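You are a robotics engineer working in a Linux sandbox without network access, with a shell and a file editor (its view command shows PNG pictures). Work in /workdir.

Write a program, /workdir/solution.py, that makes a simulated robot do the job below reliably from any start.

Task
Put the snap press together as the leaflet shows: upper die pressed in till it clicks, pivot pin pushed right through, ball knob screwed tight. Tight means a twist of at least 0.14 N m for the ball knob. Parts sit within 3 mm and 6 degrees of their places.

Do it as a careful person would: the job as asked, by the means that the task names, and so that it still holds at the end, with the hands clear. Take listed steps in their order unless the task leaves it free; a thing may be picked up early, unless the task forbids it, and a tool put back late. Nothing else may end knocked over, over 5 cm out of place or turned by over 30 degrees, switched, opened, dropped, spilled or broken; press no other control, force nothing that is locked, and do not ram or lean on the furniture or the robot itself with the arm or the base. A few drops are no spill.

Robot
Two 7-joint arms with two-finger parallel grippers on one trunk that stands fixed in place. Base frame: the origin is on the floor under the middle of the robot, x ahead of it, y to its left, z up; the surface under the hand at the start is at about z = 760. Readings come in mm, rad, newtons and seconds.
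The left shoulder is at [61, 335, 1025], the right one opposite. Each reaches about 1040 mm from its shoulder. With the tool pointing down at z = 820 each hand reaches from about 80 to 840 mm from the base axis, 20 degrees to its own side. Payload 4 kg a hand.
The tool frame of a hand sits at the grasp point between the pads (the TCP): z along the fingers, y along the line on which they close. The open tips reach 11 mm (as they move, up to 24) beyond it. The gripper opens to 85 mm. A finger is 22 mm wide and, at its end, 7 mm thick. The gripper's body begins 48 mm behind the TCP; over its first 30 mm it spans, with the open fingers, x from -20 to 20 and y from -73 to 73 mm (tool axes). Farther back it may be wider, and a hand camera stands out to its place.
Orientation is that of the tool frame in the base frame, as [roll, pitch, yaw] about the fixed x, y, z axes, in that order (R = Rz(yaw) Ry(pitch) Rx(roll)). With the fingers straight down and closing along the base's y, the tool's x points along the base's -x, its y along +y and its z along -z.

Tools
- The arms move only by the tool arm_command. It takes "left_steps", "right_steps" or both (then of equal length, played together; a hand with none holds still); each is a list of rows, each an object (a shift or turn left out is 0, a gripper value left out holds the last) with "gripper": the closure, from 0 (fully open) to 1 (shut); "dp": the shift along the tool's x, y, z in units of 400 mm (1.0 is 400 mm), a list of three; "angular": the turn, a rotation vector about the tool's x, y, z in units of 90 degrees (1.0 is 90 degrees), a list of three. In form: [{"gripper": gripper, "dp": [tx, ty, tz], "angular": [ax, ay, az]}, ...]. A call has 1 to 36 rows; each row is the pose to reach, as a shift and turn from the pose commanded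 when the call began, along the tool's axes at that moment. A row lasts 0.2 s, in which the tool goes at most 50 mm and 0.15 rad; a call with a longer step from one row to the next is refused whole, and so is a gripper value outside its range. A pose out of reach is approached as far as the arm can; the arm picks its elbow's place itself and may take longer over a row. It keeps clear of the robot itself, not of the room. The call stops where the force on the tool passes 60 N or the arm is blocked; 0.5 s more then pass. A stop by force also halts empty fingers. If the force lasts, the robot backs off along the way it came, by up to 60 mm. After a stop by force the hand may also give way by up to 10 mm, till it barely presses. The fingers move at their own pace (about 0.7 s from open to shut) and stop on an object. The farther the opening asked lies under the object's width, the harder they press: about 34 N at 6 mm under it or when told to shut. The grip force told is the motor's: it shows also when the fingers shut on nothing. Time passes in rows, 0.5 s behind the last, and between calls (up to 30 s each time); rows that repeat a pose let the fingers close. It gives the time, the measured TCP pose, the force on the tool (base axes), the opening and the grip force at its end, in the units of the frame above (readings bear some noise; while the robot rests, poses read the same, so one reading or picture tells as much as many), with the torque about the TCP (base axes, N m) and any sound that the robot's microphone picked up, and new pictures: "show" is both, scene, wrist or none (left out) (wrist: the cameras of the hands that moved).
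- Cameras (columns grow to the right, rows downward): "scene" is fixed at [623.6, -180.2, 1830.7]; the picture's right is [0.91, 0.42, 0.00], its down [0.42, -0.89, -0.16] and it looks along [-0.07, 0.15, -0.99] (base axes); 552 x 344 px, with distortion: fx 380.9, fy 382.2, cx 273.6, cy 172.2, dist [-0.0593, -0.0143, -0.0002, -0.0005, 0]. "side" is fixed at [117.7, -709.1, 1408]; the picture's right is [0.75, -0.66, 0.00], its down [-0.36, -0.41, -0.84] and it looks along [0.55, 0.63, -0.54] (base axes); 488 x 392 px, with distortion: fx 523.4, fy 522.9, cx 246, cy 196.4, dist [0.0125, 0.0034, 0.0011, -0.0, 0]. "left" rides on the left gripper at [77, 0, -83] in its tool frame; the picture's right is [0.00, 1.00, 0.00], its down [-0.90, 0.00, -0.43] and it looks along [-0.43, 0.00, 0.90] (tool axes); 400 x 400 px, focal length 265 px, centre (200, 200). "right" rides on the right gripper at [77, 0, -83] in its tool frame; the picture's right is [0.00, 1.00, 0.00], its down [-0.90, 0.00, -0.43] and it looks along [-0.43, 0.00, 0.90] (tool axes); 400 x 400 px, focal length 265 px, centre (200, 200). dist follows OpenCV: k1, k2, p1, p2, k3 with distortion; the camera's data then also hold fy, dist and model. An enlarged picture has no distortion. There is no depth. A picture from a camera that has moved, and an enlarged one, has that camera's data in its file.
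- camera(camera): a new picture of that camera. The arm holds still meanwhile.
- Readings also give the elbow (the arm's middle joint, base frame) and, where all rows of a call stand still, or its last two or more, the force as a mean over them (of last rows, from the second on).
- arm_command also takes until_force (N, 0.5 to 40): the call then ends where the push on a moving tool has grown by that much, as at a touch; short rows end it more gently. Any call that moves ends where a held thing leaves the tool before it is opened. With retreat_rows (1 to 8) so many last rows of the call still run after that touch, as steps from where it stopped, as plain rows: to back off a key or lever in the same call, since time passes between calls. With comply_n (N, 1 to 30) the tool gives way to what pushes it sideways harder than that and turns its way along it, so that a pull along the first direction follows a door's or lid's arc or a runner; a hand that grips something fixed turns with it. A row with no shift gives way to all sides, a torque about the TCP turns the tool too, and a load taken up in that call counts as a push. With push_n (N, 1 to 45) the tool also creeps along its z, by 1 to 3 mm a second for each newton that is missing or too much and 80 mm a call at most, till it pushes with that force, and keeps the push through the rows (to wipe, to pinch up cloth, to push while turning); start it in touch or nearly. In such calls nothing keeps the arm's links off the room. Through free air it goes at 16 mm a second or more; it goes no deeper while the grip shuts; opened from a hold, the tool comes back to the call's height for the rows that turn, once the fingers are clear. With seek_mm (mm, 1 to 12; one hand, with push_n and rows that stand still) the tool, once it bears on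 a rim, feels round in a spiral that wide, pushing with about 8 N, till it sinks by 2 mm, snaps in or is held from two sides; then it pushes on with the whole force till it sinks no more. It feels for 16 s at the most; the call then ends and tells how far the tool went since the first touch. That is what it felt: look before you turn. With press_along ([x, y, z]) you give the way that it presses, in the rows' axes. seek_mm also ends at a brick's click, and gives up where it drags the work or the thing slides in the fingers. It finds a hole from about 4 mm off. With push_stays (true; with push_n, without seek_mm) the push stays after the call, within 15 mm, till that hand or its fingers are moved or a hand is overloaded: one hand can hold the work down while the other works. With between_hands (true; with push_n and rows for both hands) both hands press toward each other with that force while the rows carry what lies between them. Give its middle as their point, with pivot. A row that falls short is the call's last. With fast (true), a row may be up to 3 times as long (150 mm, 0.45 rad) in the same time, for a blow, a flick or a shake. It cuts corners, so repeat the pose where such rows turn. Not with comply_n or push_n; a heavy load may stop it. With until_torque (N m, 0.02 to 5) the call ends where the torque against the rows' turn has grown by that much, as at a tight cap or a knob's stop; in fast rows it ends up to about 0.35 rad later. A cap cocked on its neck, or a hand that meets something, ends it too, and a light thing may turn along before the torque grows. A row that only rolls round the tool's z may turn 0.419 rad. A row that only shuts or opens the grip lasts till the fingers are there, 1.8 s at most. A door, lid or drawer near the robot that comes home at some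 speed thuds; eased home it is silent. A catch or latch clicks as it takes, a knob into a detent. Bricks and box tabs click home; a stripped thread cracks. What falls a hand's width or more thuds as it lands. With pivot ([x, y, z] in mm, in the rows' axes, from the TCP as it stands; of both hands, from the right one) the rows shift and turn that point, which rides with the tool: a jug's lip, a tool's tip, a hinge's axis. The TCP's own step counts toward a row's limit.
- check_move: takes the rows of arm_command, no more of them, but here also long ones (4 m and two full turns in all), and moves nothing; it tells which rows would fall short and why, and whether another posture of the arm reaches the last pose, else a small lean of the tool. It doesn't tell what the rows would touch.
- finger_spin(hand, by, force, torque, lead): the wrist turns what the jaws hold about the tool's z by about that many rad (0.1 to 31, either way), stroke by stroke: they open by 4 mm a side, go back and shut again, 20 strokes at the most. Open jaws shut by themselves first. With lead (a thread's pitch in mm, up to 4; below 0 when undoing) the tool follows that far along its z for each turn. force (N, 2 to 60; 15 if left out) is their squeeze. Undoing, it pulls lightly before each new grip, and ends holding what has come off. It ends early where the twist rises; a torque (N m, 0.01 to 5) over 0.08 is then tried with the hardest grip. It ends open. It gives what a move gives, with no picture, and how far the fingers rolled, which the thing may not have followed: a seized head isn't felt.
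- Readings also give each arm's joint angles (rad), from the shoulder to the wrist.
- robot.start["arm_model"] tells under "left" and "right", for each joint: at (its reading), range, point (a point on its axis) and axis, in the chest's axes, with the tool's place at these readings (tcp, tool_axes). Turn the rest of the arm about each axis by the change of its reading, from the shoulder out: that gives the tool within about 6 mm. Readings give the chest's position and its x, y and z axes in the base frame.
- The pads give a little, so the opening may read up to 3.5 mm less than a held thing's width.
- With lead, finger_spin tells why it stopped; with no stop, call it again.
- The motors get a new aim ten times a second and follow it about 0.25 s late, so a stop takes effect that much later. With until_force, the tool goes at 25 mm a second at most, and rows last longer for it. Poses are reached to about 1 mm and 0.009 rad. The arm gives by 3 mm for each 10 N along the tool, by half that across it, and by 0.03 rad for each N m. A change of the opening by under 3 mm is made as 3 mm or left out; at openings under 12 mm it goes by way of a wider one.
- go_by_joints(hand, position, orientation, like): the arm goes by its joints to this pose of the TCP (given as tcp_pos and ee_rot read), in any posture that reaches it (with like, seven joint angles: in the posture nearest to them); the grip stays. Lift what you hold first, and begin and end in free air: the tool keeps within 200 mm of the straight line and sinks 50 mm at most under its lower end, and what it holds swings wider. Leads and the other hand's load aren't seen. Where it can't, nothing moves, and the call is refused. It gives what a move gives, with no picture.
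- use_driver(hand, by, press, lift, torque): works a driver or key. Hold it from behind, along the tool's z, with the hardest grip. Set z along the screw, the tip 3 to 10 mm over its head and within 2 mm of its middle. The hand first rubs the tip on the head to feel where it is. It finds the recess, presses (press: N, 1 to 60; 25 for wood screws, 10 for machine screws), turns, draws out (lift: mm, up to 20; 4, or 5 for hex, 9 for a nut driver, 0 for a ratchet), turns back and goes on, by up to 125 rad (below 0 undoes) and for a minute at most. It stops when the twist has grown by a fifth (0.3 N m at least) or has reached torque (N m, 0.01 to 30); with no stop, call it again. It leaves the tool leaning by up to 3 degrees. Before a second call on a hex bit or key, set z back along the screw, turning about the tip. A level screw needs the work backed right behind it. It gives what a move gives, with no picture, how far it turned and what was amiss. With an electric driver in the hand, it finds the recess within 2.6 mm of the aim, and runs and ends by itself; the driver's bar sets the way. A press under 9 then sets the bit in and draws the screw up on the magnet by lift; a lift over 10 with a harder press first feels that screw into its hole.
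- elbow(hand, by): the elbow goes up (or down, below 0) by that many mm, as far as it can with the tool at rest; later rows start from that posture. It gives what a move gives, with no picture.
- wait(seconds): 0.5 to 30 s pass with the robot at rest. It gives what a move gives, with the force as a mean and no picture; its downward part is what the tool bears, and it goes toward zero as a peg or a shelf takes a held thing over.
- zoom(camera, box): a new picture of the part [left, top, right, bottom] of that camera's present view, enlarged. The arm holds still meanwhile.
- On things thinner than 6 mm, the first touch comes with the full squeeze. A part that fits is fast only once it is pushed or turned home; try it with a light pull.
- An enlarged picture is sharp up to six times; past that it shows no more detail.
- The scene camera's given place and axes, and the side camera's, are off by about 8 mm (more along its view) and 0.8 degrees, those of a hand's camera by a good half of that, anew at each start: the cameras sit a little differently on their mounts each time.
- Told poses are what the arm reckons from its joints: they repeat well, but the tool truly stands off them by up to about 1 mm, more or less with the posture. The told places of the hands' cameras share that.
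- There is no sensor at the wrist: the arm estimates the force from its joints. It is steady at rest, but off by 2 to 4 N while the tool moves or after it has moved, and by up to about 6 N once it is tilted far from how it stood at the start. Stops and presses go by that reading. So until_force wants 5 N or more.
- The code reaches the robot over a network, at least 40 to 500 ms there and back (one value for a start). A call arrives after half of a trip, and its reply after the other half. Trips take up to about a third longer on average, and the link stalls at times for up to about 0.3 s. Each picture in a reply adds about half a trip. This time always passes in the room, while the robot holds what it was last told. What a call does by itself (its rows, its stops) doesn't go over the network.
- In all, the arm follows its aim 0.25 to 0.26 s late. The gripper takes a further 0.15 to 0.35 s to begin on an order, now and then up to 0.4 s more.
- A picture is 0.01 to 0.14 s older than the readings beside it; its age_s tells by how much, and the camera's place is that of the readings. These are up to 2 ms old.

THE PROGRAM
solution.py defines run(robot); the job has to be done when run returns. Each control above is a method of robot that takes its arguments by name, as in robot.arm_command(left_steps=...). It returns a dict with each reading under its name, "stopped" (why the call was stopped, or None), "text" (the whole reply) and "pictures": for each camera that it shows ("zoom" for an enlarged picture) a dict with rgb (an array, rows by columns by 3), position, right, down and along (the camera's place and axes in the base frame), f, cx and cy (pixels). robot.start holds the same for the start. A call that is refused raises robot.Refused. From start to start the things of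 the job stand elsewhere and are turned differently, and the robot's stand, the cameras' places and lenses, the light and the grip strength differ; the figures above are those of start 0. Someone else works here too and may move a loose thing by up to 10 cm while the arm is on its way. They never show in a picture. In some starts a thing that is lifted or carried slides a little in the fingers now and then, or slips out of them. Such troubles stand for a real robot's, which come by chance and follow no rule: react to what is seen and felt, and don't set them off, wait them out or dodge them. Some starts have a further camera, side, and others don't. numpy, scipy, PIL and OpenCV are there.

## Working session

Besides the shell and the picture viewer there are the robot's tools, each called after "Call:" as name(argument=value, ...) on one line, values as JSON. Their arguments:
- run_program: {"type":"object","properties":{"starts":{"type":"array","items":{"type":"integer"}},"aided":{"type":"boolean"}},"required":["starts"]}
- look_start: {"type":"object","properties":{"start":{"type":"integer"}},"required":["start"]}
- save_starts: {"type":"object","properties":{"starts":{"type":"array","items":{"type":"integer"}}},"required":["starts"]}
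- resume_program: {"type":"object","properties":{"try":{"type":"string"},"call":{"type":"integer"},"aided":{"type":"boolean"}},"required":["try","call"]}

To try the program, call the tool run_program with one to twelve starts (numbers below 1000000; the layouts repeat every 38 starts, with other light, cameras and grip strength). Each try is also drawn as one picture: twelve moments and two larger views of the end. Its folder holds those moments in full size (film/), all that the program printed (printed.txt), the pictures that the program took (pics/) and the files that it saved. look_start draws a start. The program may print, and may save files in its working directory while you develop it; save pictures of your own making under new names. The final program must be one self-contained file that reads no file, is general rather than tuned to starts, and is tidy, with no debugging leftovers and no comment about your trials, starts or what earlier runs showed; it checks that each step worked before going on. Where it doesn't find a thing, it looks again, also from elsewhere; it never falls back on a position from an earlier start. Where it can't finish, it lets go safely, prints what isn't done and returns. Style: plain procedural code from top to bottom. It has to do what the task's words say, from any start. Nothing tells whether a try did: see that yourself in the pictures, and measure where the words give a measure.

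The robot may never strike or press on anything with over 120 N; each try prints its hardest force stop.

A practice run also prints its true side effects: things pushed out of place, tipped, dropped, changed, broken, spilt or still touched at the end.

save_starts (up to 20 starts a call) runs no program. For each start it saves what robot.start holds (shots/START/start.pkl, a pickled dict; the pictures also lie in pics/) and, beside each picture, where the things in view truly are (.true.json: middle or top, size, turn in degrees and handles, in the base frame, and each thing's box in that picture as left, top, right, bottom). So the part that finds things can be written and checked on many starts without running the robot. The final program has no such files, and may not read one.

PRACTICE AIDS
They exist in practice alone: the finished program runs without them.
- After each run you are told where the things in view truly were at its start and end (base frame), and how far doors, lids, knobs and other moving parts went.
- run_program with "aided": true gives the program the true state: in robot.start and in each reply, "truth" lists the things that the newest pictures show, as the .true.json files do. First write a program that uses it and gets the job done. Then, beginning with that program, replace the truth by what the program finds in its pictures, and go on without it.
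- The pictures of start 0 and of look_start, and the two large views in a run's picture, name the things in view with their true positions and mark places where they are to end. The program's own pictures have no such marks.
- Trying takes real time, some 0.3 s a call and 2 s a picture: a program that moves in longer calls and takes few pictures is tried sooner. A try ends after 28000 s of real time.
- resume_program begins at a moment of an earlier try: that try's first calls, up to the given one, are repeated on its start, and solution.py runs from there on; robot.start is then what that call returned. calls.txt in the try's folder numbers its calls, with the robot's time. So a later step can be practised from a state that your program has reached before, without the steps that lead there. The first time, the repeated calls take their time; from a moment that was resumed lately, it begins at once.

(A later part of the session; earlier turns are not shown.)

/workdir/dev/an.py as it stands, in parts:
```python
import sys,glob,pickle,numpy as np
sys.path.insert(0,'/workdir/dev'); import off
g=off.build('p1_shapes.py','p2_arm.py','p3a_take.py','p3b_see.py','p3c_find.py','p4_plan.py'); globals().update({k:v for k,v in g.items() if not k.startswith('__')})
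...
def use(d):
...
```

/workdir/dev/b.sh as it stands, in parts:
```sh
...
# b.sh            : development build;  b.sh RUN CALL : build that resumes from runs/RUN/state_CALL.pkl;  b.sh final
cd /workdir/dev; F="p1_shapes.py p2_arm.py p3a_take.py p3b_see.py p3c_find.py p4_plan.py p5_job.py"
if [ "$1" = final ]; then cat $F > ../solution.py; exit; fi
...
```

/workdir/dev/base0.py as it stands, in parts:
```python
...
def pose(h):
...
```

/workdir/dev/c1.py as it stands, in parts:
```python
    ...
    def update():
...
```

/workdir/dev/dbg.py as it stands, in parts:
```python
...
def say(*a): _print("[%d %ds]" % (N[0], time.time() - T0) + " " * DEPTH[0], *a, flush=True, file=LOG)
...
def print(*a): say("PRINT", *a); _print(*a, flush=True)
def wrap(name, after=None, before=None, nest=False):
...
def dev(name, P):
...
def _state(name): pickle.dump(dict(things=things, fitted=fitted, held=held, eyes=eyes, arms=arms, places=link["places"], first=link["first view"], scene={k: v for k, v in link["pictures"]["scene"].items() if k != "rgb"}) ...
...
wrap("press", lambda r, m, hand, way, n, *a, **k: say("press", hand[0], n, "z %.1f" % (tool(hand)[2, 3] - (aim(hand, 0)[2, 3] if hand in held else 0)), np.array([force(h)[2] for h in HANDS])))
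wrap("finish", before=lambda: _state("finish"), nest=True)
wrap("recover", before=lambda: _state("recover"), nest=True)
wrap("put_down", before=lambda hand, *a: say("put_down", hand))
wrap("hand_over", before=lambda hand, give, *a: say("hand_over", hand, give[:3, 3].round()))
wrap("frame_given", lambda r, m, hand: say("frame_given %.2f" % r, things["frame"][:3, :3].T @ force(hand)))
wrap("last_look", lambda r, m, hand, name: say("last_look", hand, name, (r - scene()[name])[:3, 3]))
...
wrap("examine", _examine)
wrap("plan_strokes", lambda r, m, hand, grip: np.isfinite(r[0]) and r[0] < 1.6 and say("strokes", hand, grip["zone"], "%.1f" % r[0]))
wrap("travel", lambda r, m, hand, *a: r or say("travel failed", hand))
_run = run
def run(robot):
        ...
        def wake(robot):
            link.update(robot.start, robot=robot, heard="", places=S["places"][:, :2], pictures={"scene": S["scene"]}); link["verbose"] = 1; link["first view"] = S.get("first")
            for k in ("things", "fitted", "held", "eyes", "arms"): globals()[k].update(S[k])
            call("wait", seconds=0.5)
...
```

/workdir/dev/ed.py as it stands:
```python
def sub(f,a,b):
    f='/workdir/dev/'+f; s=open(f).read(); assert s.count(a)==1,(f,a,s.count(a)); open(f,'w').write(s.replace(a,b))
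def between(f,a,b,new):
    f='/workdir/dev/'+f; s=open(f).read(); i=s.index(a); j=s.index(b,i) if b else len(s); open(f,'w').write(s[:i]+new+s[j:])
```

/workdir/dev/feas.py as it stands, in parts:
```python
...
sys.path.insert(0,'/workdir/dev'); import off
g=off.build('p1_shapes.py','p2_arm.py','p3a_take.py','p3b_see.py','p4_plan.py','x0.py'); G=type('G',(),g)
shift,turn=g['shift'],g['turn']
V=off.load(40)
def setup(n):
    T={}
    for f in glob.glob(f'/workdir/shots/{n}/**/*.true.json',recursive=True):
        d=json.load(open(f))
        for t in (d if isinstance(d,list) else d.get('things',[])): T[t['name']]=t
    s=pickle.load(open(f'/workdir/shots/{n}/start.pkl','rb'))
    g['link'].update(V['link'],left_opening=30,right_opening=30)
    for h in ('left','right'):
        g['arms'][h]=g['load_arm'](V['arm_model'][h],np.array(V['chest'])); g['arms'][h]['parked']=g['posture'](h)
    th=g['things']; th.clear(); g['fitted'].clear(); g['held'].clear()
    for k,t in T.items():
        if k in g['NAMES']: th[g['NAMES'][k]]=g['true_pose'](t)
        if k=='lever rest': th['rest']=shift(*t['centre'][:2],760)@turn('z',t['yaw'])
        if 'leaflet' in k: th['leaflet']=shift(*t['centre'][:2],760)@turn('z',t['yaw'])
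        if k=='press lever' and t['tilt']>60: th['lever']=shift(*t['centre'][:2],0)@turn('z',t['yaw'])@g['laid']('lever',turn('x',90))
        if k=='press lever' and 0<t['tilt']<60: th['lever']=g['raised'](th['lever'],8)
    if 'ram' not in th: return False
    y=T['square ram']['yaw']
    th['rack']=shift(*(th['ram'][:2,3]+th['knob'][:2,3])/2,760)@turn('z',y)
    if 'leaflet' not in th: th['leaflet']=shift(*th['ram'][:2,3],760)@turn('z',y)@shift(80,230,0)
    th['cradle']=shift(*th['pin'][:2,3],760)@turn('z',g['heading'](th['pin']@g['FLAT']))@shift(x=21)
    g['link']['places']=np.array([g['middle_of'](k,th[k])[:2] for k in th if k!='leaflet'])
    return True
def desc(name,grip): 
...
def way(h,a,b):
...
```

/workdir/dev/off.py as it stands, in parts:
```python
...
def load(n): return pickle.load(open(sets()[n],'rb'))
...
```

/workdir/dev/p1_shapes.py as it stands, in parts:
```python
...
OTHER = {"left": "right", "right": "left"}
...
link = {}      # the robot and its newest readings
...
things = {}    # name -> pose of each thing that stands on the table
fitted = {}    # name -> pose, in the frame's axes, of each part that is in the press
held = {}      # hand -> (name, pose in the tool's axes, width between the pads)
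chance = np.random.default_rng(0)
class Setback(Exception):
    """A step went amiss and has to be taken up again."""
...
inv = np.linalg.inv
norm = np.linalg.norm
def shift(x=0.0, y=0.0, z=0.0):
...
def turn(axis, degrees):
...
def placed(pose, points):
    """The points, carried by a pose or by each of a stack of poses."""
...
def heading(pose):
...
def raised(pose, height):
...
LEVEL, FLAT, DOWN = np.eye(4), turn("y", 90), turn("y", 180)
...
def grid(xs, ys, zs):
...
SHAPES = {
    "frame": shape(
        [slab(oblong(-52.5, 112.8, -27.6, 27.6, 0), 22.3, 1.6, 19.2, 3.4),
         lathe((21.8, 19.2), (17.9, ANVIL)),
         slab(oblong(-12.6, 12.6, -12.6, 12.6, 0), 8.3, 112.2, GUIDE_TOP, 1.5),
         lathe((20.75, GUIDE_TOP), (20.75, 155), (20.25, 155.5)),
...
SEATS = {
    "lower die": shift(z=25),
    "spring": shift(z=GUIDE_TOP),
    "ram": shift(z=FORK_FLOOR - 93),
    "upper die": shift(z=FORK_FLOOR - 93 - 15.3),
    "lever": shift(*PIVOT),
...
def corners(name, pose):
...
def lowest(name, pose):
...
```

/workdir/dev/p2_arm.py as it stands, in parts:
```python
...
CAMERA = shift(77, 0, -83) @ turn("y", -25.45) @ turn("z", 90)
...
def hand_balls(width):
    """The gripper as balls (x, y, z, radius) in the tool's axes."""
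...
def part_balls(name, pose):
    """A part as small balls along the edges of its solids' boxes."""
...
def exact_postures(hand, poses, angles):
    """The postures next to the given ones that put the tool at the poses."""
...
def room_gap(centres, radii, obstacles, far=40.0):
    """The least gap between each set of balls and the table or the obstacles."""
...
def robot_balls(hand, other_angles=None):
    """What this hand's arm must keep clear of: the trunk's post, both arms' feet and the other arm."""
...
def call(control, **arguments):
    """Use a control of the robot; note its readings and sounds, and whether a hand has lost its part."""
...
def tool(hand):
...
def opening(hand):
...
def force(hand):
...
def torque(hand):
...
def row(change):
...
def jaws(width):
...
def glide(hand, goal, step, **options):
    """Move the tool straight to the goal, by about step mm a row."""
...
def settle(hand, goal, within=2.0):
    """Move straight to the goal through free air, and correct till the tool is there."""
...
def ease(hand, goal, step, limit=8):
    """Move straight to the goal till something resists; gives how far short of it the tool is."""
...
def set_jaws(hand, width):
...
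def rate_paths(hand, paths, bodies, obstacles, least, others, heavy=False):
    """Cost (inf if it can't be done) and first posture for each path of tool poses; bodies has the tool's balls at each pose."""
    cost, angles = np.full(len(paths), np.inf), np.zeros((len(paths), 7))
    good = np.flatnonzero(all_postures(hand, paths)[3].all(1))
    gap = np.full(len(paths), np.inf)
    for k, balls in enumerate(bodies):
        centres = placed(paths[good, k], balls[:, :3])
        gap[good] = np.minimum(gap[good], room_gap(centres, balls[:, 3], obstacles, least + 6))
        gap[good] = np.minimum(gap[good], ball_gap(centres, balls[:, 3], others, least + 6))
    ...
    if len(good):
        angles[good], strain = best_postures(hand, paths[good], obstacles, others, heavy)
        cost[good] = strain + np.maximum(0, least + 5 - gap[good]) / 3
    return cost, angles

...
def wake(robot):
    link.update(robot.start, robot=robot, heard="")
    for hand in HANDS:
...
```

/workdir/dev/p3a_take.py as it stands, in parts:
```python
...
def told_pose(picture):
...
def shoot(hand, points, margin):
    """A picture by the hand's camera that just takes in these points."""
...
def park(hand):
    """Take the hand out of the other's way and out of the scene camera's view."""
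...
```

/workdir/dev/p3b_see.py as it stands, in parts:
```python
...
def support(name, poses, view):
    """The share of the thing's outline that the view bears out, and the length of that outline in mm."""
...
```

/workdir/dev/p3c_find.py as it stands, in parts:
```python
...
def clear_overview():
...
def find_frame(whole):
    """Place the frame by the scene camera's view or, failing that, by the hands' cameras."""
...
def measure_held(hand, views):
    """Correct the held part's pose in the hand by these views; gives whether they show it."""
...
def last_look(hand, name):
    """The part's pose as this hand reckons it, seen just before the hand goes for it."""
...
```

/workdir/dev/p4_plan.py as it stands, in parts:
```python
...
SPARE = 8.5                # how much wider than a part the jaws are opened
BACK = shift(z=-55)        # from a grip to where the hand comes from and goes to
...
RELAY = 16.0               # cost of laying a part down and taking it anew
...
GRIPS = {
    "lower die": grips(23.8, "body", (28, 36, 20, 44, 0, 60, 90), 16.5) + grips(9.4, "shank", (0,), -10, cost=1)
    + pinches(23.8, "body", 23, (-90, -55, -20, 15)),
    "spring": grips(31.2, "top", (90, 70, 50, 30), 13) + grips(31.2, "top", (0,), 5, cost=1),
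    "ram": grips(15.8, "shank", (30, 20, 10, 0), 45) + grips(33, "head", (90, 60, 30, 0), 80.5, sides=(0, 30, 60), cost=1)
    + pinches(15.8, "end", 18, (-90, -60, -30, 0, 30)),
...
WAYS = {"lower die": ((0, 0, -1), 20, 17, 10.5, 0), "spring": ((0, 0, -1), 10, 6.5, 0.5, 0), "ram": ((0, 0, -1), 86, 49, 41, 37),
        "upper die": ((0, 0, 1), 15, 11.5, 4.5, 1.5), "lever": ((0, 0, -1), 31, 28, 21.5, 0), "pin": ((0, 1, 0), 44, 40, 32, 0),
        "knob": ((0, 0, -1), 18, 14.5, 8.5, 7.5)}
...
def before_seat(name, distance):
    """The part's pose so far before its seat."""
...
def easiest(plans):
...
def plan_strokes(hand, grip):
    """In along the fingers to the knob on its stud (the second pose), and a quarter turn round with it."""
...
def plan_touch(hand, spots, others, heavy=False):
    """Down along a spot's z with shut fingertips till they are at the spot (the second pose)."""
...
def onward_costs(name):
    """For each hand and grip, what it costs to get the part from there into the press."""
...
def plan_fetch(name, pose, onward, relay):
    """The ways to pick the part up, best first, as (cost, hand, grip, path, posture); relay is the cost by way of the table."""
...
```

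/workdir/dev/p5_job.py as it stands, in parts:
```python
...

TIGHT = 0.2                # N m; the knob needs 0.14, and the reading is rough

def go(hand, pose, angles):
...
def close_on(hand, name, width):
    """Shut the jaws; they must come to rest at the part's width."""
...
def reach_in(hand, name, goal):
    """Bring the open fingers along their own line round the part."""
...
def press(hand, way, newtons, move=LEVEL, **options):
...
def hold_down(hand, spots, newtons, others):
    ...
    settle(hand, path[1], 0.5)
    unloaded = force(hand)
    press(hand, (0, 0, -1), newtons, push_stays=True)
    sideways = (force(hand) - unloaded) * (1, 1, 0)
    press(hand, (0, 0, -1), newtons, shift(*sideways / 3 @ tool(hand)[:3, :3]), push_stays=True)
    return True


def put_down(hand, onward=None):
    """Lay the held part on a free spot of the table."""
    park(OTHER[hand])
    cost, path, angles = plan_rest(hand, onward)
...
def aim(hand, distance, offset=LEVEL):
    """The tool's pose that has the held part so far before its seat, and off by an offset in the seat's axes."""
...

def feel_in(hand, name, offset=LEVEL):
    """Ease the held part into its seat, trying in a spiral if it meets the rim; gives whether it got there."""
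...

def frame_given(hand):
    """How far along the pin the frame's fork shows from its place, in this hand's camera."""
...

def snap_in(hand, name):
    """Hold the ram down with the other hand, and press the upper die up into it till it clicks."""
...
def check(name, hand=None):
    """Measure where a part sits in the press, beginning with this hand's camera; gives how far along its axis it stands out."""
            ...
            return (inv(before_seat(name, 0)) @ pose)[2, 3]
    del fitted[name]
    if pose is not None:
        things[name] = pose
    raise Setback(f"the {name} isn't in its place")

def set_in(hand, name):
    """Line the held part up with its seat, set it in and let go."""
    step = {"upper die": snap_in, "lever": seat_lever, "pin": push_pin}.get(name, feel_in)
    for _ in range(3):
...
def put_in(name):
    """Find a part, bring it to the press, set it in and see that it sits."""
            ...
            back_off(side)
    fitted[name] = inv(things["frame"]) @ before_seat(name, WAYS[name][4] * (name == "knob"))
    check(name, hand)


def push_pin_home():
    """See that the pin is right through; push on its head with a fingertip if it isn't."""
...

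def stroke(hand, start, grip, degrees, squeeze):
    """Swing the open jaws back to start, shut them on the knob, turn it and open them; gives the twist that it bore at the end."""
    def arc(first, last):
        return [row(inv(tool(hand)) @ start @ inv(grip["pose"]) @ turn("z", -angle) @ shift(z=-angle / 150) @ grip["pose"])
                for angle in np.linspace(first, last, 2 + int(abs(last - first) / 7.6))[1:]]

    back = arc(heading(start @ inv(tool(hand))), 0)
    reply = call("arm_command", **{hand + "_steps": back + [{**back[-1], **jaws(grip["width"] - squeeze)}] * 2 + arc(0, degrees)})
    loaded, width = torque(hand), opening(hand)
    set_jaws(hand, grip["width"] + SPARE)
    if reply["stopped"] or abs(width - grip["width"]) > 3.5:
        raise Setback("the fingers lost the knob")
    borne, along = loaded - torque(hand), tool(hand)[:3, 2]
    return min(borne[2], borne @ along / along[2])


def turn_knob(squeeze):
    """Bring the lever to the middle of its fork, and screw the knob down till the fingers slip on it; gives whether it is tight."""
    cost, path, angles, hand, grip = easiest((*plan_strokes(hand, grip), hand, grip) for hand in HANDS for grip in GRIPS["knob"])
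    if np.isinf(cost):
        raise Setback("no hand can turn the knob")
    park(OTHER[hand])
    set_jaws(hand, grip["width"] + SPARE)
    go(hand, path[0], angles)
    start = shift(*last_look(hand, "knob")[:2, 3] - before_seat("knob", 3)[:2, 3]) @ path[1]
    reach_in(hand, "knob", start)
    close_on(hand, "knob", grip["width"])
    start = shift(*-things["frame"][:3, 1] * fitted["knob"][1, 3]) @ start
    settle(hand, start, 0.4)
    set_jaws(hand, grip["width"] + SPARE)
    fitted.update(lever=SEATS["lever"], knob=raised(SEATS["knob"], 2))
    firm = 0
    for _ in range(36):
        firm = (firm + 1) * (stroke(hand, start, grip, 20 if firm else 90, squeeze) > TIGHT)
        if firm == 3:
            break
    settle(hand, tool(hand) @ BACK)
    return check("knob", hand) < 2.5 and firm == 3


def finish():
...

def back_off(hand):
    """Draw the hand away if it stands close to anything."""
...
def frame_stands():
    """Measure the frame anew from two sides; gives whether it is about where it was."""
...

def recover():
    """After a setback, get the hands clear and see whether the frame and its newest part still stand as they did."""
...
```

```bash
cd /workdir/dev; cat > /tmp/t2.py <<'E'
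import sys; sys.path.insert(0,'/workdir/dev')
from an import *
import json,cv2,re,os
ims=[]
for r in (50,51,53,54,57,79):
    D=f'/workdir/runs/034_start{r}/'
    log=open(D+'log.txt').read().split('\n')
    zc=[int(l.split()[0]) for l in open(D+'calls.txt') if l.split()[-1]=='zoom']
    zp=sorted(glob.glob(D+'pics/*_zoom.png'),key=lambda f:int(os.path.basename(f).split('_')[0]))
    assert len(zc)==len(zp),(len(zc),len(zp))
    last=None
    for l in log:
        m=re.search(r'(v\d+_m_pin)',l)
        if m: last=m.group(1)
        if 'frame_given' in l:
            d=pickle.load(open(D+last+'.pkl','rb')); use(d); hand=list(d['held'])[0]
            n=int(l.split()[0][1:]); f=zp[zc.index(n)]; p=json.load(open(f[:-3]+'json'))
            view={"camera":hand,"told":told_pose(p),"f":p["f"],"rgb":cv2.imread(f)[...,::-1].copy(),"centre":np.array([p["cx"],p["cy"]]),"nudge":np.eye(4)}
            T=view['told']@inv(CAMERA); b=hand_balls(17.9); view['robot']=np.c_[placed(T,b[:,:3]),b[:,3]]
            pin=T@d['held'][hand][1]; F=things['frame']
            sh=[support('frame',{'frame':F@shift(y=47)@turn('x',-a)@shift(y=-47),'pin':pin},view)[0] for a in np.arange(-0.6,4.1,0.3)]
            print(r,n,'out %.1f'%(inv(before_seat('pin',0))@pin)[2,3],l.split()[3],' '.join('%2d'%(100*s) for s in sh))
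E
python3 /tmp/t2.py
```

```text
50 792 out 38.5 -0.63 87 90 88 83 73 38 33 33 11  9  7  7  7 11 15 16
50 794 out 32.3 -1.41 91 93 86 81 64 50 34 30 20 13 16 14 15 19 18 17
50 796 out 20.7 -0.76 88 84 88 76 62 40 32 34 16 18 17 19 19 19 19 18
50 798 out 9.0 -0.50 92 93 91 73 64 50 34 40 33 28 20 20 18 17 15 17
51 652 out 39.7 -0.33 56 72 68 59 53 50 33 17 11  7 10  8  8  6  7 10
51 654 out 31.2 -0.50 50 63 67 65 57 49 43 26 16 16 16  8  7  6  5  7
51 656 out 21.0 1.40 57 73 72 63 57 51 24 14  7  7  5  7  6  5  6  7
51 658 out 8.5 2.08 57 77 69 59 49 35 20 18 14  8  7  8  7  8  6  6
53 1101 out 40.1 -4.35 90 84 87 79 71 49 37 31 31 29 29 14 16 22 29 36
53 1103 out 33.2 -5.03 79 81 83 75 56 53 38 35 32 31 28 14 17 18 15 18
53 1105 out 23.1 -4.92 87 78 81 75 61 43 34 30 32 33 31 18 17 17 15 18
53 1107 out 9.7 -4.03 78 77 76 76 58 46 43 35 36 36 35 26 24 19 18 13
54 807 out 41.0 -1.00 50 64 75 54 32 24 12 23 27 22 11  9 23 19  9  3
54 809 out 32.9 -1.05 57 72 68 43 37 17  7  7 21 21  3  3 12 18 19  3
54 811 out 22.1 -1.27 59 74 57 47 46 20 13  6 18 16  5  0  2 16 18  6
54 813 out 10.0 -1.25 61 62 55 42 38 27 17  8 20 14  4  1  3 16 16  7
57 1022 out 38.4 2.16 76 77 83 89 81 81 70 42 62 48 46 44 41 43 41 30
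57 1024 out 30.0 -2.50 75 88 85 82 77 72 67 44 60 49 51 45 45 49 47 31
57 1026 out 21.1 -3.01 78 85 88 84 77 65 60 39 58 48 46 44 45 45 46 30
57 1028 out 7.4 -3.46 72 82 84 60 64 63 39 42 45 44 42 38 40 41 42 34
57 1047 out 38.7 0.26 65 61 67 71 50 59 59 36 36 42 47 52 50 53 51 50
57 1069 out 39.1 -1.96 42 65 73 74 65 67 65 64 42 49 46 43 36 35 31 37
57 1071 out 30.8 1.13 48 73 78 75 60 68 68 63 41 36 59 55 55 53 46 41
57 1142 out 38.6 1.81 41 70 74 75 70 76 69 61 40 47 62 54 51 47 38 37
57 1144 out 30.9 1.63 71 73 86 81 56 70 61 38 33 41 53 50 52 51 45 48
57 1146 out 22.6 -1.68 64 71 80 84 59 67 56 37 40 34 48 49 50 50 47 45
57 1168 out 39.2 1.95 50 57 71 67 53 64 54 35 25 13 33 29 27 22 17 30
57 1191 out 38.8 1.62 17 69 69 73 72 50 67 64 41 38 50 56 56 52 48 45
57 1193 out 30.2 1.69 38 70 79 73 61 49 54 54 33 22 35 42 45 42 47 48
57 1195 out 20.0 -0.90 25 67 69 71 74 51 59 53 35 31 16 35 37 39 41 39
57 1197 out 8.8 -4.45 59 67 70 70 50 54 54 47 31 16 19 32 31 30 30 26
79 1107 out 37.6 -0.71 19 40 64 50 18  4 28 31 12 10 24 25 13 15 16 16
79 1109 out 30.5 -0.89 24 33 59 46 16  6 20 22 15  4 19 16 15  7  4 10
79 1130 out 40.1 -1.34 28 50 74 59 18  9 28 27  8 18 23 24 11 13 12 13
79 1132 out 31.7 -1.27 27 55 61 34 11 23 29 30  9 23 22 19  8 13 18 16
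79 1155 out 38.4 -0.80 31 57 67 52 12 31 31 25 17 26 26 15 11 12  6  6
79 1157 out 31.1 -0.74 46 40 66 63 37 12 26 25  9 14 16 19  9  9  7  6
79 1248 out 38.8 -2.36 75 52 74 71 59 53 32 23 20 16  2  2  3  3  4  3
79 1250 out 31.4 -4.66 75 61 74 72 58 49 29 17 13 13 10  2  1  2  4  4
79 1273 out 40.0 -2.39 73 53 70 65 53 45 30 21 20 18  5  5  5  4  5  5
79 1275 out 31.9 -3.94 73 51 76 72 57 45 24 15 14 14  7  3  3  2  4  4
79 1299 out 39.2 -6.94 67 54 64 63 53 40 34 28 29 27 15 14 15 15 13 12
79 1301 out 31.4 -4.89 50 64 63 59 50 37 30 28 26 25 12 12 11  9  9  9
79 1393 out 40.6 -6.10 59 41 64 63 53 42 40 36 35 34 16 16 15 14 14 14
79 1395 out 32.2 -5.64 64 47 70 68 58 56 40 24 39 40 37 22 21 20 18 19
79 1397 out 22.3 -5.66 63 54 66 63 57 58 50 42 40 41 36 24 19 20 20 23
79 1399 out 9.6 -5.87 55 51 47 66 52 46 45 43 31 38 40 39 31 30 27 25
```

```bash
cd /workdir/dev; cat > /tmp/e2.py <<'E'
import sys; sys.path.insert(0,'/workdir/dev')
from ed import *
F='p5_job.py'
between(F,'    unloaded = force(hand)\n    press(hand, (0, 0, -1), newtons, push_stays=True)','def put_down','''    unloaded = force(hand)
    while press(hand, (0, 0, -1), newtons, push_stays=True)["stopped"] and newtons > 20:
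        settle(hand, path[1], 1)
        newtons -= 6
    sideways = (force(hand) - unloaded) * (1, 1, 0)
    press(hand, (0, 0, -1), newtons, shift(*sideways / 3 @ tool(hand)[:3, :3]), push_stays=True)
    return True


''')
between(F,'def feel_in(hand','def snap_in','''def standing_out(hand):
    """How far before its seat the held part is."""
    name, carried, _ = held[hand]
    return (inv(before_seat(name, 0)) @ tool(hand) @ carried)[2, 3] * (-1 if name == "upper die" else 1)


def come_near(hand, name, offset=LEVEL):
    """Bring the held part to just before the rim of its seat; gives whether nothing was in the way."""
    _, wait, clear, _, _ = WAYS[name]
    settle(hand, aim(hand, wait, offset), 0.4)
    return ease(hand, aim(hand, clear, offset), 3) < 2


def feel_in(hand, name, offset=LEVEL):
    """Ease the held part into its seat, trying in a spiral if it meets the rim; gives whether it got there."""
    _, _, clear, inside, end = WAYS[name]
    for k in range(7 if come_near(hand, name, offset) else 0):
        around = offset @ shift(*turn("z", 137.5 * k)[:3, 0] * k ** 0.5 * 0.65)
        settle(hand, aim(hand, clear, around), 0.25)
        if ease(hand, aim(hand, inside, around), 1) < 1.8:
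            return ease(hand, aim(hand, end - 0.7, around), 2) < 2.5
    return False


def seat_ram(hand, name):
    """Set the ram's end on its close-fitting hole, let the hand feel its way in, and see that the ram went along."""
    _, _, clear, inside, end = WAYS[name]
    for angle in (0, 1.5, -1.5) if come_near(hand, name) else ():
        settle(hand, aim(hand, clear, turn("z", angle)), 0.4)
        if ease(hand, aim(hand, inside, turn("z", angle)), 1) > 1.5:
            press(hand, (0, 0, -1), 8, seek_mm=3)
        if standing_out(hand) < inside + 1.5:
            ease(hand, raised(tool(hand), end - standing_out(hand)), 1)
            measure_held(hand, [shoot(hand, corners(name, before_seat(name, end)), 22)])
            return standing_out(hand) < inside + 2
    return False


def seat_lever(hand, name):
    """Lower the lever into the fork clear of the back stop, then slide it back against that."""
    if not feel_in(hand, name, shift(x=-3.5)):
        return False
    settle(hand, aim(hand, 0.4, shift(x=-3.5)), 0.4)
    glide(hand, aim(hand, 0.4, shift(x=2)), 0.7, until_force=6)
    return True


def frame_tipped(hand):
    """Whether this hand's camera shows the frame leaning away from the pin."""
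    name, carried, _ = held[hand]
    view = shoot(hand, corners(name, before_seat(name, 0)), 35)
    angles = np.arange(-0.6, 7, 0.3)
    leaning = [things["frame"] @ shift(y=47) @ turn("x", -angle) @ shift(y=-47) for angle in angles]
    shares = np.array([support("frame", {"frame": pose, name: tool(hand) @ carried}, view)[0] for pose in leaning])
    return shares[angles > 1.3].max() > shares[angles < 1.3].max() + 0.05


def push_pin(hand, name):
    """Push the pin into the fork in stages, as the frame may give way if it misses a hole; gives whether it is through all three."""
    if not come_near(hand, name):
        return False
    settle(hand, aim(hand, WAYS[name][2]), 0.25)
    for distance in (WAYS[name][3], 22, 9):
        if ease(hand, aim(hand, distance), 1.5) > 2 or frame_tipped(hand):
            return False
    ease(hand, aim(hand, -0.5), 1.5)
    return not frame_tipped(hand)


''')
sub(F,'''    step = {"upper die": snap_in, "lever": seat_lever, "pin": push_pin}.get(name, feel_in)''',
'''    step = {"ram": seat_ram, "upper die": snap_in, "lever": seat_lever, "pin": push_pin}.get(name, feel_in)''')
sub(F,'''    del fitted[name]
    if pose is not None:
        things[name] = pose
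    raise''','''    del fitted[name]
    things[name] = expected if pose is None else pose
    raise''')
sub(F,'''    fitted[name] = inv(things["frame"]) @ before_seat(name, WAYS[name][4] * (name == "knob"))
    check(name, hand)
''','''    fitted[name] = inv(things["frame"]) @ before_seat(name, WAYS[name][4] * (name == "knob"))
    if check(name, hand) > 1.5 and name == "pin":
        push_pin_home()
''')
between(F,'def stroke(hand','def back_off','''def stroke(hand, start, grip, degrees, squeeze):
    """Swing the open jaws back to start, shut them on the knob, turn it and open them; gives the twist that it bore at the end."""
    def arc(first, last):
        return [row(inv(tool(hand)) @ start @ inv(grip["pose"]) @ turn("z", -angle) @ shift(z=-angle / 150) @ grip["pose"])
                for angle in np.linspace(first, last, 2 + int(abs(last - first) / 7.6))[1:]]

    back = arc(heading(start @ inv(tool(hand))), 0)
    reply = call("arm_command", **{hand + "_steps": back + [{**back[-1], **jaws(grip["width"] - squeeze)}] * 2 + arc(0, degrees)})
    loaded, width = torque(hand), opening(hand)
    set_jaws(hand, grip["width"] + SPARE)
    if reply["stopped"] or abs(width - grip["width"]) > 3.5:
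        raise Setback("the fingers lost the knob")
    borne, along = loaded - torque(hand), tool(hand)[:3, 2]
    return min(borne[2], borne @ along / along[2])


def centre_knob():
    """Bring the lever to the middle of its fork by the knob; gives the hand, its pose with open jaws round the knob, and the grip."""
    cost, path, angles, hand, grip = easiest((*plan_strokes(hand, grip), hand, grip)
                                             for hand in HANDS for grip in GRIPS["knob"] if grip["cost"] < 1)
    if np.isinf(cost):
        raise Setback("no hand can turn the knob")
    park(OTHER[hand])
    set_jaws(hand, grip["width"] + SPARE)
    go(hand, path[0], angles)
    start = shift(*last_look(hand, "knob")[:2, 3] - before_seat("knob", 3)[:2, 3]) @ path[1]
    reach_in(hand, "knob", start)
    close_on(hand, "knob", grip["width"])
    start = shift(*-things["frame"][:3, 1] * fitted["knob"][1, 3]) @ start
    settle(hand, start, 0.4)
    set_jaws(hand, grip["width"] + SPARE)
    fitted["lever"], fitted["knob"][:2, 3] = SEATS["lever"], SEATS["knob"][:2, 3]
    return hand, start, grip


def screw_knob(squeeze):
    """Screw the knob down, in long strokes while it stands high, till the fingers slip on it; gives whether it is tight."""
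    quarters = int((fitted["knob"][2, 3] - SEATS["knob"][2, 3] - 1.2) / PITCH * 4)
    hand, start, grip = centre_knob()
    firm = 0
    for count in range(max(quarters, 0) + 45):
        fitted["knob"][2, 3] = SEATS["knob"][2, 3] + max(quarters - count, 0) * PITCH / 4
        degrees = 20 if firm else 90 if count < quarters else 35
        firm = (firm + 1) * (stroke(hand, start, grip, degrees, squeeze) > TIGHT)
        if firm == 3:
            break
    settle(hand, tool(hand) @ BACK)
    return check("knob", hand) < 2.5 and firm == 3


def tighten():
    """Screw the knob tight, with a harder squeeze if the fingers slip too soon."""
    push_pin_home()
    if not any(screw_knob(squeeze) for squeeze in (4.5, 6, 9)):
        raise Setback("the knob isn't tight")


def straighten():
    """See that the tightening has neither left the lever askew in its fork nor worked the pin out."""
    for allowed in (1.6, 2.2, 2.8, 3.4):
        if abs(fitted["knob"][1, 3]) < allowed:
            return push_pin_home()
        hand, start, _ = centre_knob()
        settle(hand, start @ BACK)
        check("knob", hand)
    raise Setback("the lever stands askew")


''')
sub(F,'TIGHT = 0.2 ','PITCH = 1.25               # of the knob\'s thread\nTIGHT = 0.2 ')
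between(F,'def recover():',None,'''def recover(step):
    """After a setback, get the hands clear and see whether the frame and its newest part still stand as they did."""
    for hand in HANDS:
        back_off(hand)
    if not frame_stands():
        find_frame(clear_overview())
        frame_stands()
    in_the_way = step in things and norm(things[step][:2, 3] - before_seat(step, 0)[:2, 3]) < 30
    if fitted and not in_the_way:
        check(list(fitted)[-1])


def steps_left(done):
    """What is still to do; what was done to the knob counts only while it is in its place."""
    if "knob" not in fitted:
        done -= {"tightening", "straightening"}
    return [step for step in ("bearings", *SEATS, "tightening", "straightening") if step not in done and step not in fitted]


def run(robot):
    wake(robot)
    done, setbacks, shaken = set(), [], False
    while (left := steps_left(done)) and setbacks.count(step := left[0]) < 9:
        link["doubt"] = 0.3 * setbacks.count(step)
        try:
            if shaken:
                shaken = False
                recover(step)
            elif step in SEATS:
                put_in(step)
            else:
                {"bearings": get_bearings, "tightening": tighten, "straightening": straighten}[step]()
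                done.add(step)
        except (Setback, robot.Refused) as trouble:
            print(f"{step}: {trouble}")
            setbacks.append(step)
            shaken = step != "bearings"
    for hand in HANDS:
        try:
            if hand in held:
                put_down(hand)
            park(hand)
        except (Setback, robot.Refused) as trouble:
            print(trouble)
    print(f"Not done: {', '.join(left)}." if left else "The press is put together.")
''')
sub('p2_arm.py','''        cost[good] = strain + np.maximum(0, least + 5 - gap[good]) / 3
''','''        cost[good] = strain + np.maximum(0, least + 5 - gap[good]) / 3 + chance.exponential(link["doubt"], len(good))
''')
sub('p2_arm.py','link.update(robot.start, robot=robot, heard="")','link.update(robot.start, robot=robot, heard="", doubt=0)')
sub('p2_arm.py','''    """Cost (inf if it can't be done) and first posture for each path of tool poses; bodies has the tool's balls at each pose."""''',
'''    """Cost (inf if it can't be done) and first posture for each path of tool poses; bodies has the tool's balls at each pose.

    After setbacks the costs are blurred, so that a plan that failed isn't all that is tried.
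    """''')
sub('dbg.py','wrap("finish", before=lambda: _state("finish"), nest=True)\nwrap("recover", before=lambda: _state("recover"), nest=True)',
 'wrap("tighten", before=lambda: _state("tighten"), nest=True)\nwrap("straighten", before=lambda: _state("straighten"), nest=True)\nwrap("recover", before=lambda s: _state("recover"), nest=True)')
sub('dbg.py','wrap("frame_given", lambda r, m, hand: say("frame_given %.2f" % r, things["frame"][:3, :3].T @ force(hand)))',
 'wrap("frame_tipped", lambda r, m, hand: r and say("frame_tipped", standing_out(hand)))\nwrap("seat_lever", lambda r, m, hand, name: say("seat_lever", r, dev(name, tool(hand) @ held[hand][1])))\nwrap("seat_ram", lambda r, m, hand, name: say("seat_ram", r, dev(name, tool(hand) @ held[hand][1])))\nwrap("centre_knob", lambda r, m: say("centre_knob", r[0], r[2]["zone"]))')
sub('dbg.py','wrap("plan_strokes", lambda r, m, hand, grip: np.isfinite(r[0]) and r[0] < 1.6 and say("strokes", hand, grip["zone"], "%.1f" % r[0]))\n','')
sub('dbg.py','''link.update(robot.start, robot=robot, heard="", places''','''link.update(robot.start, robot=robot, heard="", doubt=0, places''')
sub('feas.py',"g['link'].update(V['link'],left_opening=30,right_opening=30)","g['link'].update(V['link'],left_opening=30,right_opening=30,doubt=0)")
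E
python3 /tmp/e2.py; grep -n "hold_down\|steady\|PRINT\|plan \|r_lever" ../runs/034_start79/log.txt ../runs/034_start53/log.txt | grep -i "lever\|hold_down\|-95\|-55" | cut -c1-190 | head -30; ls ../runs/034_start79/state* ../runs/034_start53/state* | tr '\n' ' '
```

```text
../runs/034_start79/log.txt:89:[650 1144s]  hold_down right 40 True [-4.1 -3.4 40.1] slope 47
../runs/034_start79/log.txt:98:[696 1253s]  v25_r_lever [ 446.3 -217.7  784.3] z[ 0.04 -0.02  1.  ] sup 0.91 truth [447.0, -216.0, 785.0] y62.0 t0
../runs/034_start79/log.txt:100:[696 1254s]  plan right -95 slope 69 cost 0.5 32
../runs/034_start79/log.txt:102:[706 1271s]  hold_down left 10 False [-0.6 -0.3 -0.6] slope 89
../runs/034_start79/log.txt:105:[709 1278s] PRINT lever: the lever slipped out of the fingers
../runs/034_start79/log.txt:110:[745 1338s]  v27_r_lever [ 445.9 -215.7  784.9] z[-0.1   0.06  0.99] sup 0.92 truth [445.0, -215.0, 785.0] y62.0 t0
../runs/034_start79/log.txt:112:[745 1339s]  plan right -95 slope 68 cost 0.5 36
../runs/034_start79/log.txt:114:[760 1357s]  hold_down left 10 False [-1.2  1.2 -0.3] slope 89
../runs/034_start79/log.txt:126:[874 1664s] PRINT lever: the lever didn't go in
../runs/034_start53/log.txt:69:[583 1109s]  hold_down right 40 True [-1.9 -4.4 40.5] slope 48
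../runs/034_start53/log.txt:79:[629 1237s]  v18_r_lever [ 627.2 -198.6  783.6] z[0.02 0.02 1.  ] sup 0.95 truth [626.0, -198.0, 785.0] y131.0 t0
../runs/034_start53/log.txt:81:[629 1238s]  plan right -95 slope 88 cost 7.4 22
../runs/034_start53/log.txt:83:[641 1258s]  hold_down left 10 False [ 1.3 -0.8  0. ] slope 89
../runs/034_start53/log.txt:94:[780 1508s] PRINT lever: the lever didn't go in
../runs/034_start53/state_101.pkl ../runs/034_start53/state_1032.pkl ../runs/034_start53/state_1117.pkl ../runs/034_start53/state_1194.pkl ../runs/034_start53/state_122.pkl ../runs/034_start53/state_1239.pkl ../runs/034_start53/state_1257.pkl ../runs/034_start53/state_217.pkl ../runs/034_start53/state_295.pkl ../runs/034_start53/state_491.pkl ../runs/034_start53/state_618.pkl ../runs/034_start53/state_71.pkl ../runs/034_start53/state_780.pkl ../runs/034_start53/state_824.pkl ../runs/034_start79/state_1161.pkl ../runs/034_start79/state_1200.pkl ../runs/034_start79/state_1305.pkl ../runs/034_start79/state_1348.pkl ../runs/034_start79/state_1414.pkl ../runs/034_start79/state_1500.pkl ../runs/034_start79/state_155.pkl ../runs/034_start79/state_1728.pkl ../runs/034_start79/state_1754.pkl ../runs/034_start79/state_1949.pkl ../runs/034_start79/state_1976.pkl ../runs/034_start79/state_2075.pkl ../runs/034_start79/state_2100.pkl ../runs/034_start79/state_238.pkl ../runs/034_start79/state_265.pkl ../runs/034_start79/state_290.pkl ../runs/034_start79/state_484.pkl ../runs/034_start79/state_492.pkl ../runs/034_start79/state_519.pkl ../runs/034_start79/state_62.pkl ../runs/034_start79/state_687.pkl ../runs/034_start79/state_709.pkl ../runs/034_start79/state_736.pkl ../runs/034_start79/state_874.pkl ../runs/034_start79/state_908.pkl ../runs/034_start79/state_996.pkl 
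```

```bash
cd /workdir; sed -n 100,135p runs/034_start79/log.txt | cut -c1-200; echo; sed -n 81,104p runs/034_start53/log.txt | cut -c1-200; python3 - <<'E'
import glob,json,numpy as np
for n in range(20):
    T={}
    for f in glob.glob(f'/workdir/shots/{n}/**/*.true.json',recursive=True):
        d=json.load(open(f))
        for t in (d if isinstance(d,list) else d.get('things',[])): T[t['name']]=t
    if 'press lever' in T and 'lever rest' in T:
        l,r=T['press lever'],T['lever rest']; d=np.array(l['centre'])-r['centre']; a=np.radians(r['yaw'])
        print(n,'rest',r['centre'][:2],'rel',np.round([d[0]*np.cos(a)+d[1]*np.sin(a),-d[0]*np.sin(a)+d[1]*np.cos(a),d[2]]),'yaw',(l['yaw']-r['yaw']+180)%360-180,'tilt',l['tilt'])
E
```

```text
[696 1254s]  plan right -95 slope 69 cost 0.5 32
[700 1264s]  last_look right lever [-0.27 -1.03  0.27]
[706 1271s]  hold_down left 10 False [-0.6 -0.3 -0.6] slope 89
[707 1273s]  grip right lever 20.1 -> 12.0 [ 1.7 -0.7 -0.9]
[709 1278s]  STOPPED arm_command stopped in row 5 (right hand): the held thing left the tool; the commanded pose is now the measured one
[709 1278s] PRINT lever: the lever slipped out of the fingers
[709 1278s] ===== recover
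[736 1315s]  v26_m_upperdie moved [ 0.28  0.33 -0.01] [-0.1 -0.1  0.1] sup [0.94 1.  ] [0.94 1.  ] frame moved [0.4 0.2] 
[736 1315s]  check upper die -0.28 d[-0.16  0.34 -0.28] tilt[0.3 0.1] yaw 0.5 truth [589.0, 48.0, 860.0] y-166.0 t180
[736 1315s] ===== lever
[745 1338s]  v27_r_lever [ 445.9 -215.7  784.9] z[-0.1   0.06  0.99] sup 0.92 truth [445.0, -215.0, 785.0] y62.0 t0
[745 1338s]  examine lever [ 446. -218.  777.] True
[745 1339s]  plan right -95 slope 68 cost 0.5 36
[751 1349s]  last_look right lever [ 0.39 -0.82 -0.17]
[760 1357s]  hold_down left 10 False [-1.2  1.2 -0.3] slope 89
[761 1359s]  grip right lever 20.1 -> 12.0 [-1.4  1.3  0. ]
[798 1467s]  v28_m_lever moved [-0.83 -0.26 -0.72] [ 0.6  0.6 -0.3] sup [0.75 0.9  0.83] [0.51 0.56 0.66] frame moved [ 0.2 -0.4] 
[803 1478s]  ease r went 0.5 short 2.13 F [-1.2   1.21 -0.1 ]
[819 1535s]  v29_m_lever moved [-0.15  0.09 -0.43] [-0.1  2.4  0.2] sup [0.72 0.9  0.87] [0.59 0.61 0.65] frame moved [-0.2  0.1] 
[831 1559s]  ease r went 5.3 short 1.51 F [-2.57  0.8   1.4 ]
[833 1571s]  ease r went 16.0 short 7.42 F [-1.8  -1.35  0.4 ]
[852 1617s]  v30_m_lever moved [-1.28 -0.01 -2.68] [-0.  18.7  0.2] sup [0.74 0.89 0.85] [0.71 0.54 0.82] frame moved [-0.3  0.7] 
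[864 1641s]  ease r went 4.0 short 2.00 F [-2.19  1.03  2.3 ]
[870 1651s]  ease r went 4.4 short 1.70 F [-3.9  -0.21  0.4 ]
[872 1661s]  ease r went 14.1 short 9.68 F [-1.53  1.59  0.5 ]
[874 1664s]  TEXT heard: thud, thud
[874 1664s] PRINT lever: the lever didn't go in
[874 1664s] ===== recover
[908 1730s]  v31_m_upperdie moved [0.13 0.12 0.  ] [-0.  -0.1  0.1] sup [0.97 0.99] [1.   0.93] frame moved [0.  0.1] 
[908 1730s]  check upper die -0.30 d[ 0.06  0.36 -0.3 ] tilt[0.3 0.1] yaw 0.5 truth [589.0, 48.0, 860.0] y-166.0 t180
[908 1730s] ===== lever
[952 1810s]  v32_m_lever moved [-1.27 -0.16 -0.62] [ 1.  17.5 -1.8] sup [0.92 0.82 0.96] [0.91 0.78 0.75] frame moved [-0.7  0.1] 
[965 1828s]  ease r went 21.1 short 1.70 F [-1.14  1.72  0.6 ]
[988 1864s]  v33_m_lever moved [ 6.08  0.67 -0.64] [ 0.  -0.4  0.7] sup [0.72 0.82] [0.99 0.83] frame moved [-0.2 -0.1] 
[996 1876s]  v34_m_lever moved [-0.22  0.02 -0.17] [ 0.3 -0.2  0.4] sup [0.42 0.78 0.98 0.86] [0.9  0.83 0.9  0.93] frame moved [0.6 0. ] 
[996 1876s]  check lever -0.32 d[-0.55  0.21 -0.32] tilt[-0.1 -0.3] yaw 0.4 truth [589.0, 52.0, 974.0] y-94.0 t0

[629 1238s]  plan right -95 slope 88 cost 7.4 22
[635 1252s]  last_look right lever [ 1.86 -1.82 -0.36]
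[641 1258s]  hold_down left 10 False [ 1.3 -0.8  0. ] slope 89
[642 1260s]  grip right lever 20.4 -> 12.0 [2.2 0.  1. ]
[644 1266s]  hand_over right [532. 196. 910.]
[659 1299s]  v19_m_lever moved [ 1.5  -0.24 -0.92] [-0.1 -2.9 -0.2] sup [0.94 0.79] [1.   0.87] frame moved [1.5 0.2] 
[664 1308s]  grip left lever 30.0 -> 22.0 [ 2.2  8.9 -1.5]
[711 1395s]  v20_m_lever moved [ 5.03 -0.64  1.27] [-0.3  3.1 -0. ] sup [0.93 0.97 0.91] [0.87 0.91 0.87] frame moved [-0.9 -0.6] 
[722 1416s]  ease l went 15.4 short 6.23 F [-1.48  1.71 -2.8 ]
[736 1440s]  v21_m_lever moved [ 0.28 -0.36 -0.38] [ 0.3 -0.   0.1] sup [0.86 0.95 0.9 ] [0.88 0.96 0.88] frame moved [0.3 0.1] 
[750 1458s]  ease l went 15.4 short 6.81 F [-1.96  2.06 -2.  ]
[764 1482s]  v22_m_lever moved [0.39 0.36 0.28] [-0.3 -0.   0.2] sup [0.87 0.92 0.87] [0.87 0.93 0.89] frame moved [-0.   0.1] 
[778 1505s]  ease l went 16.4 short 6.42 F [-2.78  1.79 -2.  ]
[780 1508s] PRINT lever: the lever didn't go in
[780 1508s] ===== recover
[824 1593s]  v23_m_upperdie moved [-0.4  -0.25 -0.07] [-0.1 -0.5  0. ] sup [0.99 0.99] [0.98 1.  ] frame moved [-0.5 -0.4] 
[824 1593s]  check upper die -0.20 d[-0.1  -0.13 -0.2 ] tilt[0.1 0.3] yaw 0.1 truth [630.0, 63.0, 860.0] y-92.0 t180
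[824 1593s] ===== lever
[829 1607s]  hand_over left [531. 157. 935.]
[849 1640s]  v24_m_lever moved [-1.33  0.03  7.28] [-0.8 15.5  0. ] sup [0.83 0.93] [0.9  0.89] frame moved [0.2 0.6] 
[861 1654s]  grip right lever 20.0 -> 12.0 [ 1.3 -0.8  1. ]
[866 1666s]  hand_over right [575. -76. 895.]
[884 1705s]  v25_m_lever moved [-4.64  0.32  2.03] [-0.8  0.7  0.3] sup [0.95 0.85] [0.92 0.81] frame moved [-0.6 -0.2] 
[896 1723s]  grip left lever 30.0 -> 22.0 [ 0.8  3.7 -3.6]
0 rest [469.0, -238.0] rel [-17.  -0.  17.] yaw 0.0 tilt 0
1 rest [659.0, -172.0] rel [-26. -32.  17.] yaw -11.0 tilt 0
2 rest [448.0, -176.0] rel [-141.  -29.   11.] yaw 4.0 tilt 6
3 rest [459.0, -217.0] rel [  7. -10.  17.] yaw -168.0 tilt 0
4 rest [473.0, -272.0] rel [-108.  -62.    0.] yaw 170.0 tilt 90
5 rest [423.0, -222.0] rel [-99.  58.   0.] yaw 20.0 tilt 90
6 rest [373.0, -272.0] rel [-318.   12.    9.] yaw -33.0 tilt 0
7 rest [445.0, -268.0] rel [-17.  -0.  17.] yaw 0.0 tilt 0
8 rest [423.0, -172.0] rel [114.  28.   9.] yaw 156.0 tilt 0
9 rest [502.0, -178.0] rel [-17.   0.  17.] yaw 0.0 tilt 0
10 rest [430.0, -209.0] rel [51. 31. 17.] yaw -180.0 tilt 0
12 rest [598.0, -212.0] rel [ 99. 135.   9.] yaw 110.0 tilt 0
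13 rest [473.0, -222.0] rel [ -8. -74.   0.] yaw 172.0 tilt 90
14 rest [373.0, -272.0] rel [ 99. -51.   9.] yaw -172.0 tilt 0
15 rest [633.0, -239.0] rel [-32.  26.  17.] yaw 172.0 tilt 0
16 rest [461.0, -220.0] rel [14. 12. 17.] yaw -123.0 tilt 0
17 rest [506.0, -327.0] rel [-38.   1.  17.] yaw -177.0 tilt 0
18 rest [403.0, -305.0] rel [  0. -77.   0.] yaw 7.0 tilt 90
19 rest [404.0, -318.0] rel [-16.  -0.  17.] yaw 0.0 tilt 0
```

```bash
cd /workdir/dev; cat > /tmp/t3.py <<'E'
import sys,time; sys.path.insert(0,'/workdir/dev')
import feas; from feas import *
globals().update({k:v for k,v in g.items() if not k.startswith('__')})
for n in (3,15,17,1,16,10):
    setup(n)
    for k in list(SEATS)[:4]: things.pop(k); fitted[k]=SEATS[k]
    lever=inv(things['rest'])@things['lever']
    posts=[pc for pc in SHAPES['rest']['solids'][1:]]
    gaps=[room_gap(placed(raised(things['rest'],100),grid(*[np.linspace(a,b,3) for a,b in zip(pc['low'],pc['high'])]))[None],np.zeros(27),{'lever':raised(things['lever'],100)})[0] for pc in posts]
    print(n,'lowest %.1f'%lowest('lever',lever),'head %.0f'%heading(lever),'gaps',np.round(gaps,1))
    on=onward_costs('lever'); relay=min(c.min() for c in on.values())+RELAY
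    plans=plan_fetch('lever',things['lever'],on,relay)
    for c,h,grip,path,q in plans[:6]:
        o=OTHER[h]; link[h+'_opening']=20
        q2=exact_postures(h,path[2],q[None])[0]
        others=np.r_[robot_balls(o,q2),part_balls('lever',things['lever'])]; others=np.r_[others,others+(0,0,20,0)]
        t=time.time(); res=[]
        for xs,ys in (((-30,0,30),(-24,24)),((-66,66),(-26,26)),((-40,40),(-28,28))):
            res.append(plan_touch(o,[things['rest']@shift(*s) for s in grid(xs,ys,11)],others)[0])
        print('   ',h,desc('lever',grip),'%.1f'%c,np.round(res,1),'%.1fs'%(time.time()-t))
E
python3 /tmp/t3.py
```

```text
3 lowest 8.5 head -168 gaps [ 1.2 22.7  0.6 -0.2]
    right -95/70f 0.5 [inf 0.8 0.9] 1.0s
    right -95/70 0.6 [inf 0.8 0.9] 0.7s
    left -95/90 1.7 [1.7 0.9 0.9] 1.6s
    left -95/90 1.7 [1.7 0.9 0.9] 1.3s
    left -95/90 1.7 [1.7 0.8 0.7] 1.3s
    left -95/90 1.7 [1.7 0.8 0.7] 1.0s
15 lowest 8.5 head 172 gaps [29.9  8.2 12.   2. ]
    right -95/90 7.3 [inf 0.8 inf] 0.4s
    right -95/90 7.3 [inf 0.8 inf] 0.3s
    right -95/90 7.3 [inf 0.8 inf] 0.3s
    right -95/90 7.3 [inf 0.8 inf] 0.4s
    right -95/70f 7.7 [4.3 1.3 inf] 0.3s
    right -95/70 7.7 [4.3 1.3 inf] 0.3s
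17 lowest 8.5 head -177 gaps [1.4 1.1 7.  2.8]
    right -95/70 0.5 [inf 0.8 1. ] 0.4s
    right -95/70f 0.6 [inf 0.8 1. ] 0.4s
    right -95/50 1.1 [inf 0.8 0.9] 0.3s
    right -95/50f 1.1 [inf 0.8 0.9] 0.3s
    right -95/90 1.5 [inf 0.9 1.1] 0.3s
    right -95/90 1.5 [inf 0.9 1.1] 0.3s
1 lowest 8.5 head -11 gaps [ 5.1 26.7 26.1 40. ]
    left -95/70 0.5 [0.7 0.7 0.7] 1.1s
    left -95/70f 0.7 [0.7 0.7 0.7] 0.8s
    left -95/50f 1.5 [0.7 0.7 0.7] 1.2s
    left -95/50 1.5 [0.7 0.7 0.7] 0.8s
    left -46/70 2.8 [inf inf inf] 0.9s
    left -46/70f 3.1 [1.8 0.8 2.6] 0.8s
16 lowest 8.5 head -123 gaps [33.  40.  34.1 22.2]
    right -95/70 0.5 [0.7 0.8 0.7] 1.1s
    right -95/70f 0.5 [0.7 0.8 0.7] 1.2s
    right -95/50f 0.9 [0.7 0.7 0.7] 1.2s
    right -95/50 0.9 [0.7 0.7 0.7] 1.2s
    right -46/70f 2.5 [inf 0.8 0.9] 0.7s
    right -46/70 2.5 [inf 0.8 0.9] 0.8s
10 lowest 8.5 head 180 gaps [32.8 10.8 32.8 10.8]
    left -95/50 2.2 [0.8 0.8 0.8] 1.4s
    left -95/50f 2.2 [0.8 0.8 0.8] 1.0s
    left -46/70f 2.6 [1.  0.7 0.8] 1.4s
    left -46/70 2.6 [1.  0.8 0.8] 1.2s
    left -46/50 2.9 [1.2 0.7 0.7] 1.4s
    left -46/50f 2.9 [1.2 0.7 0.7] 1.5s
```

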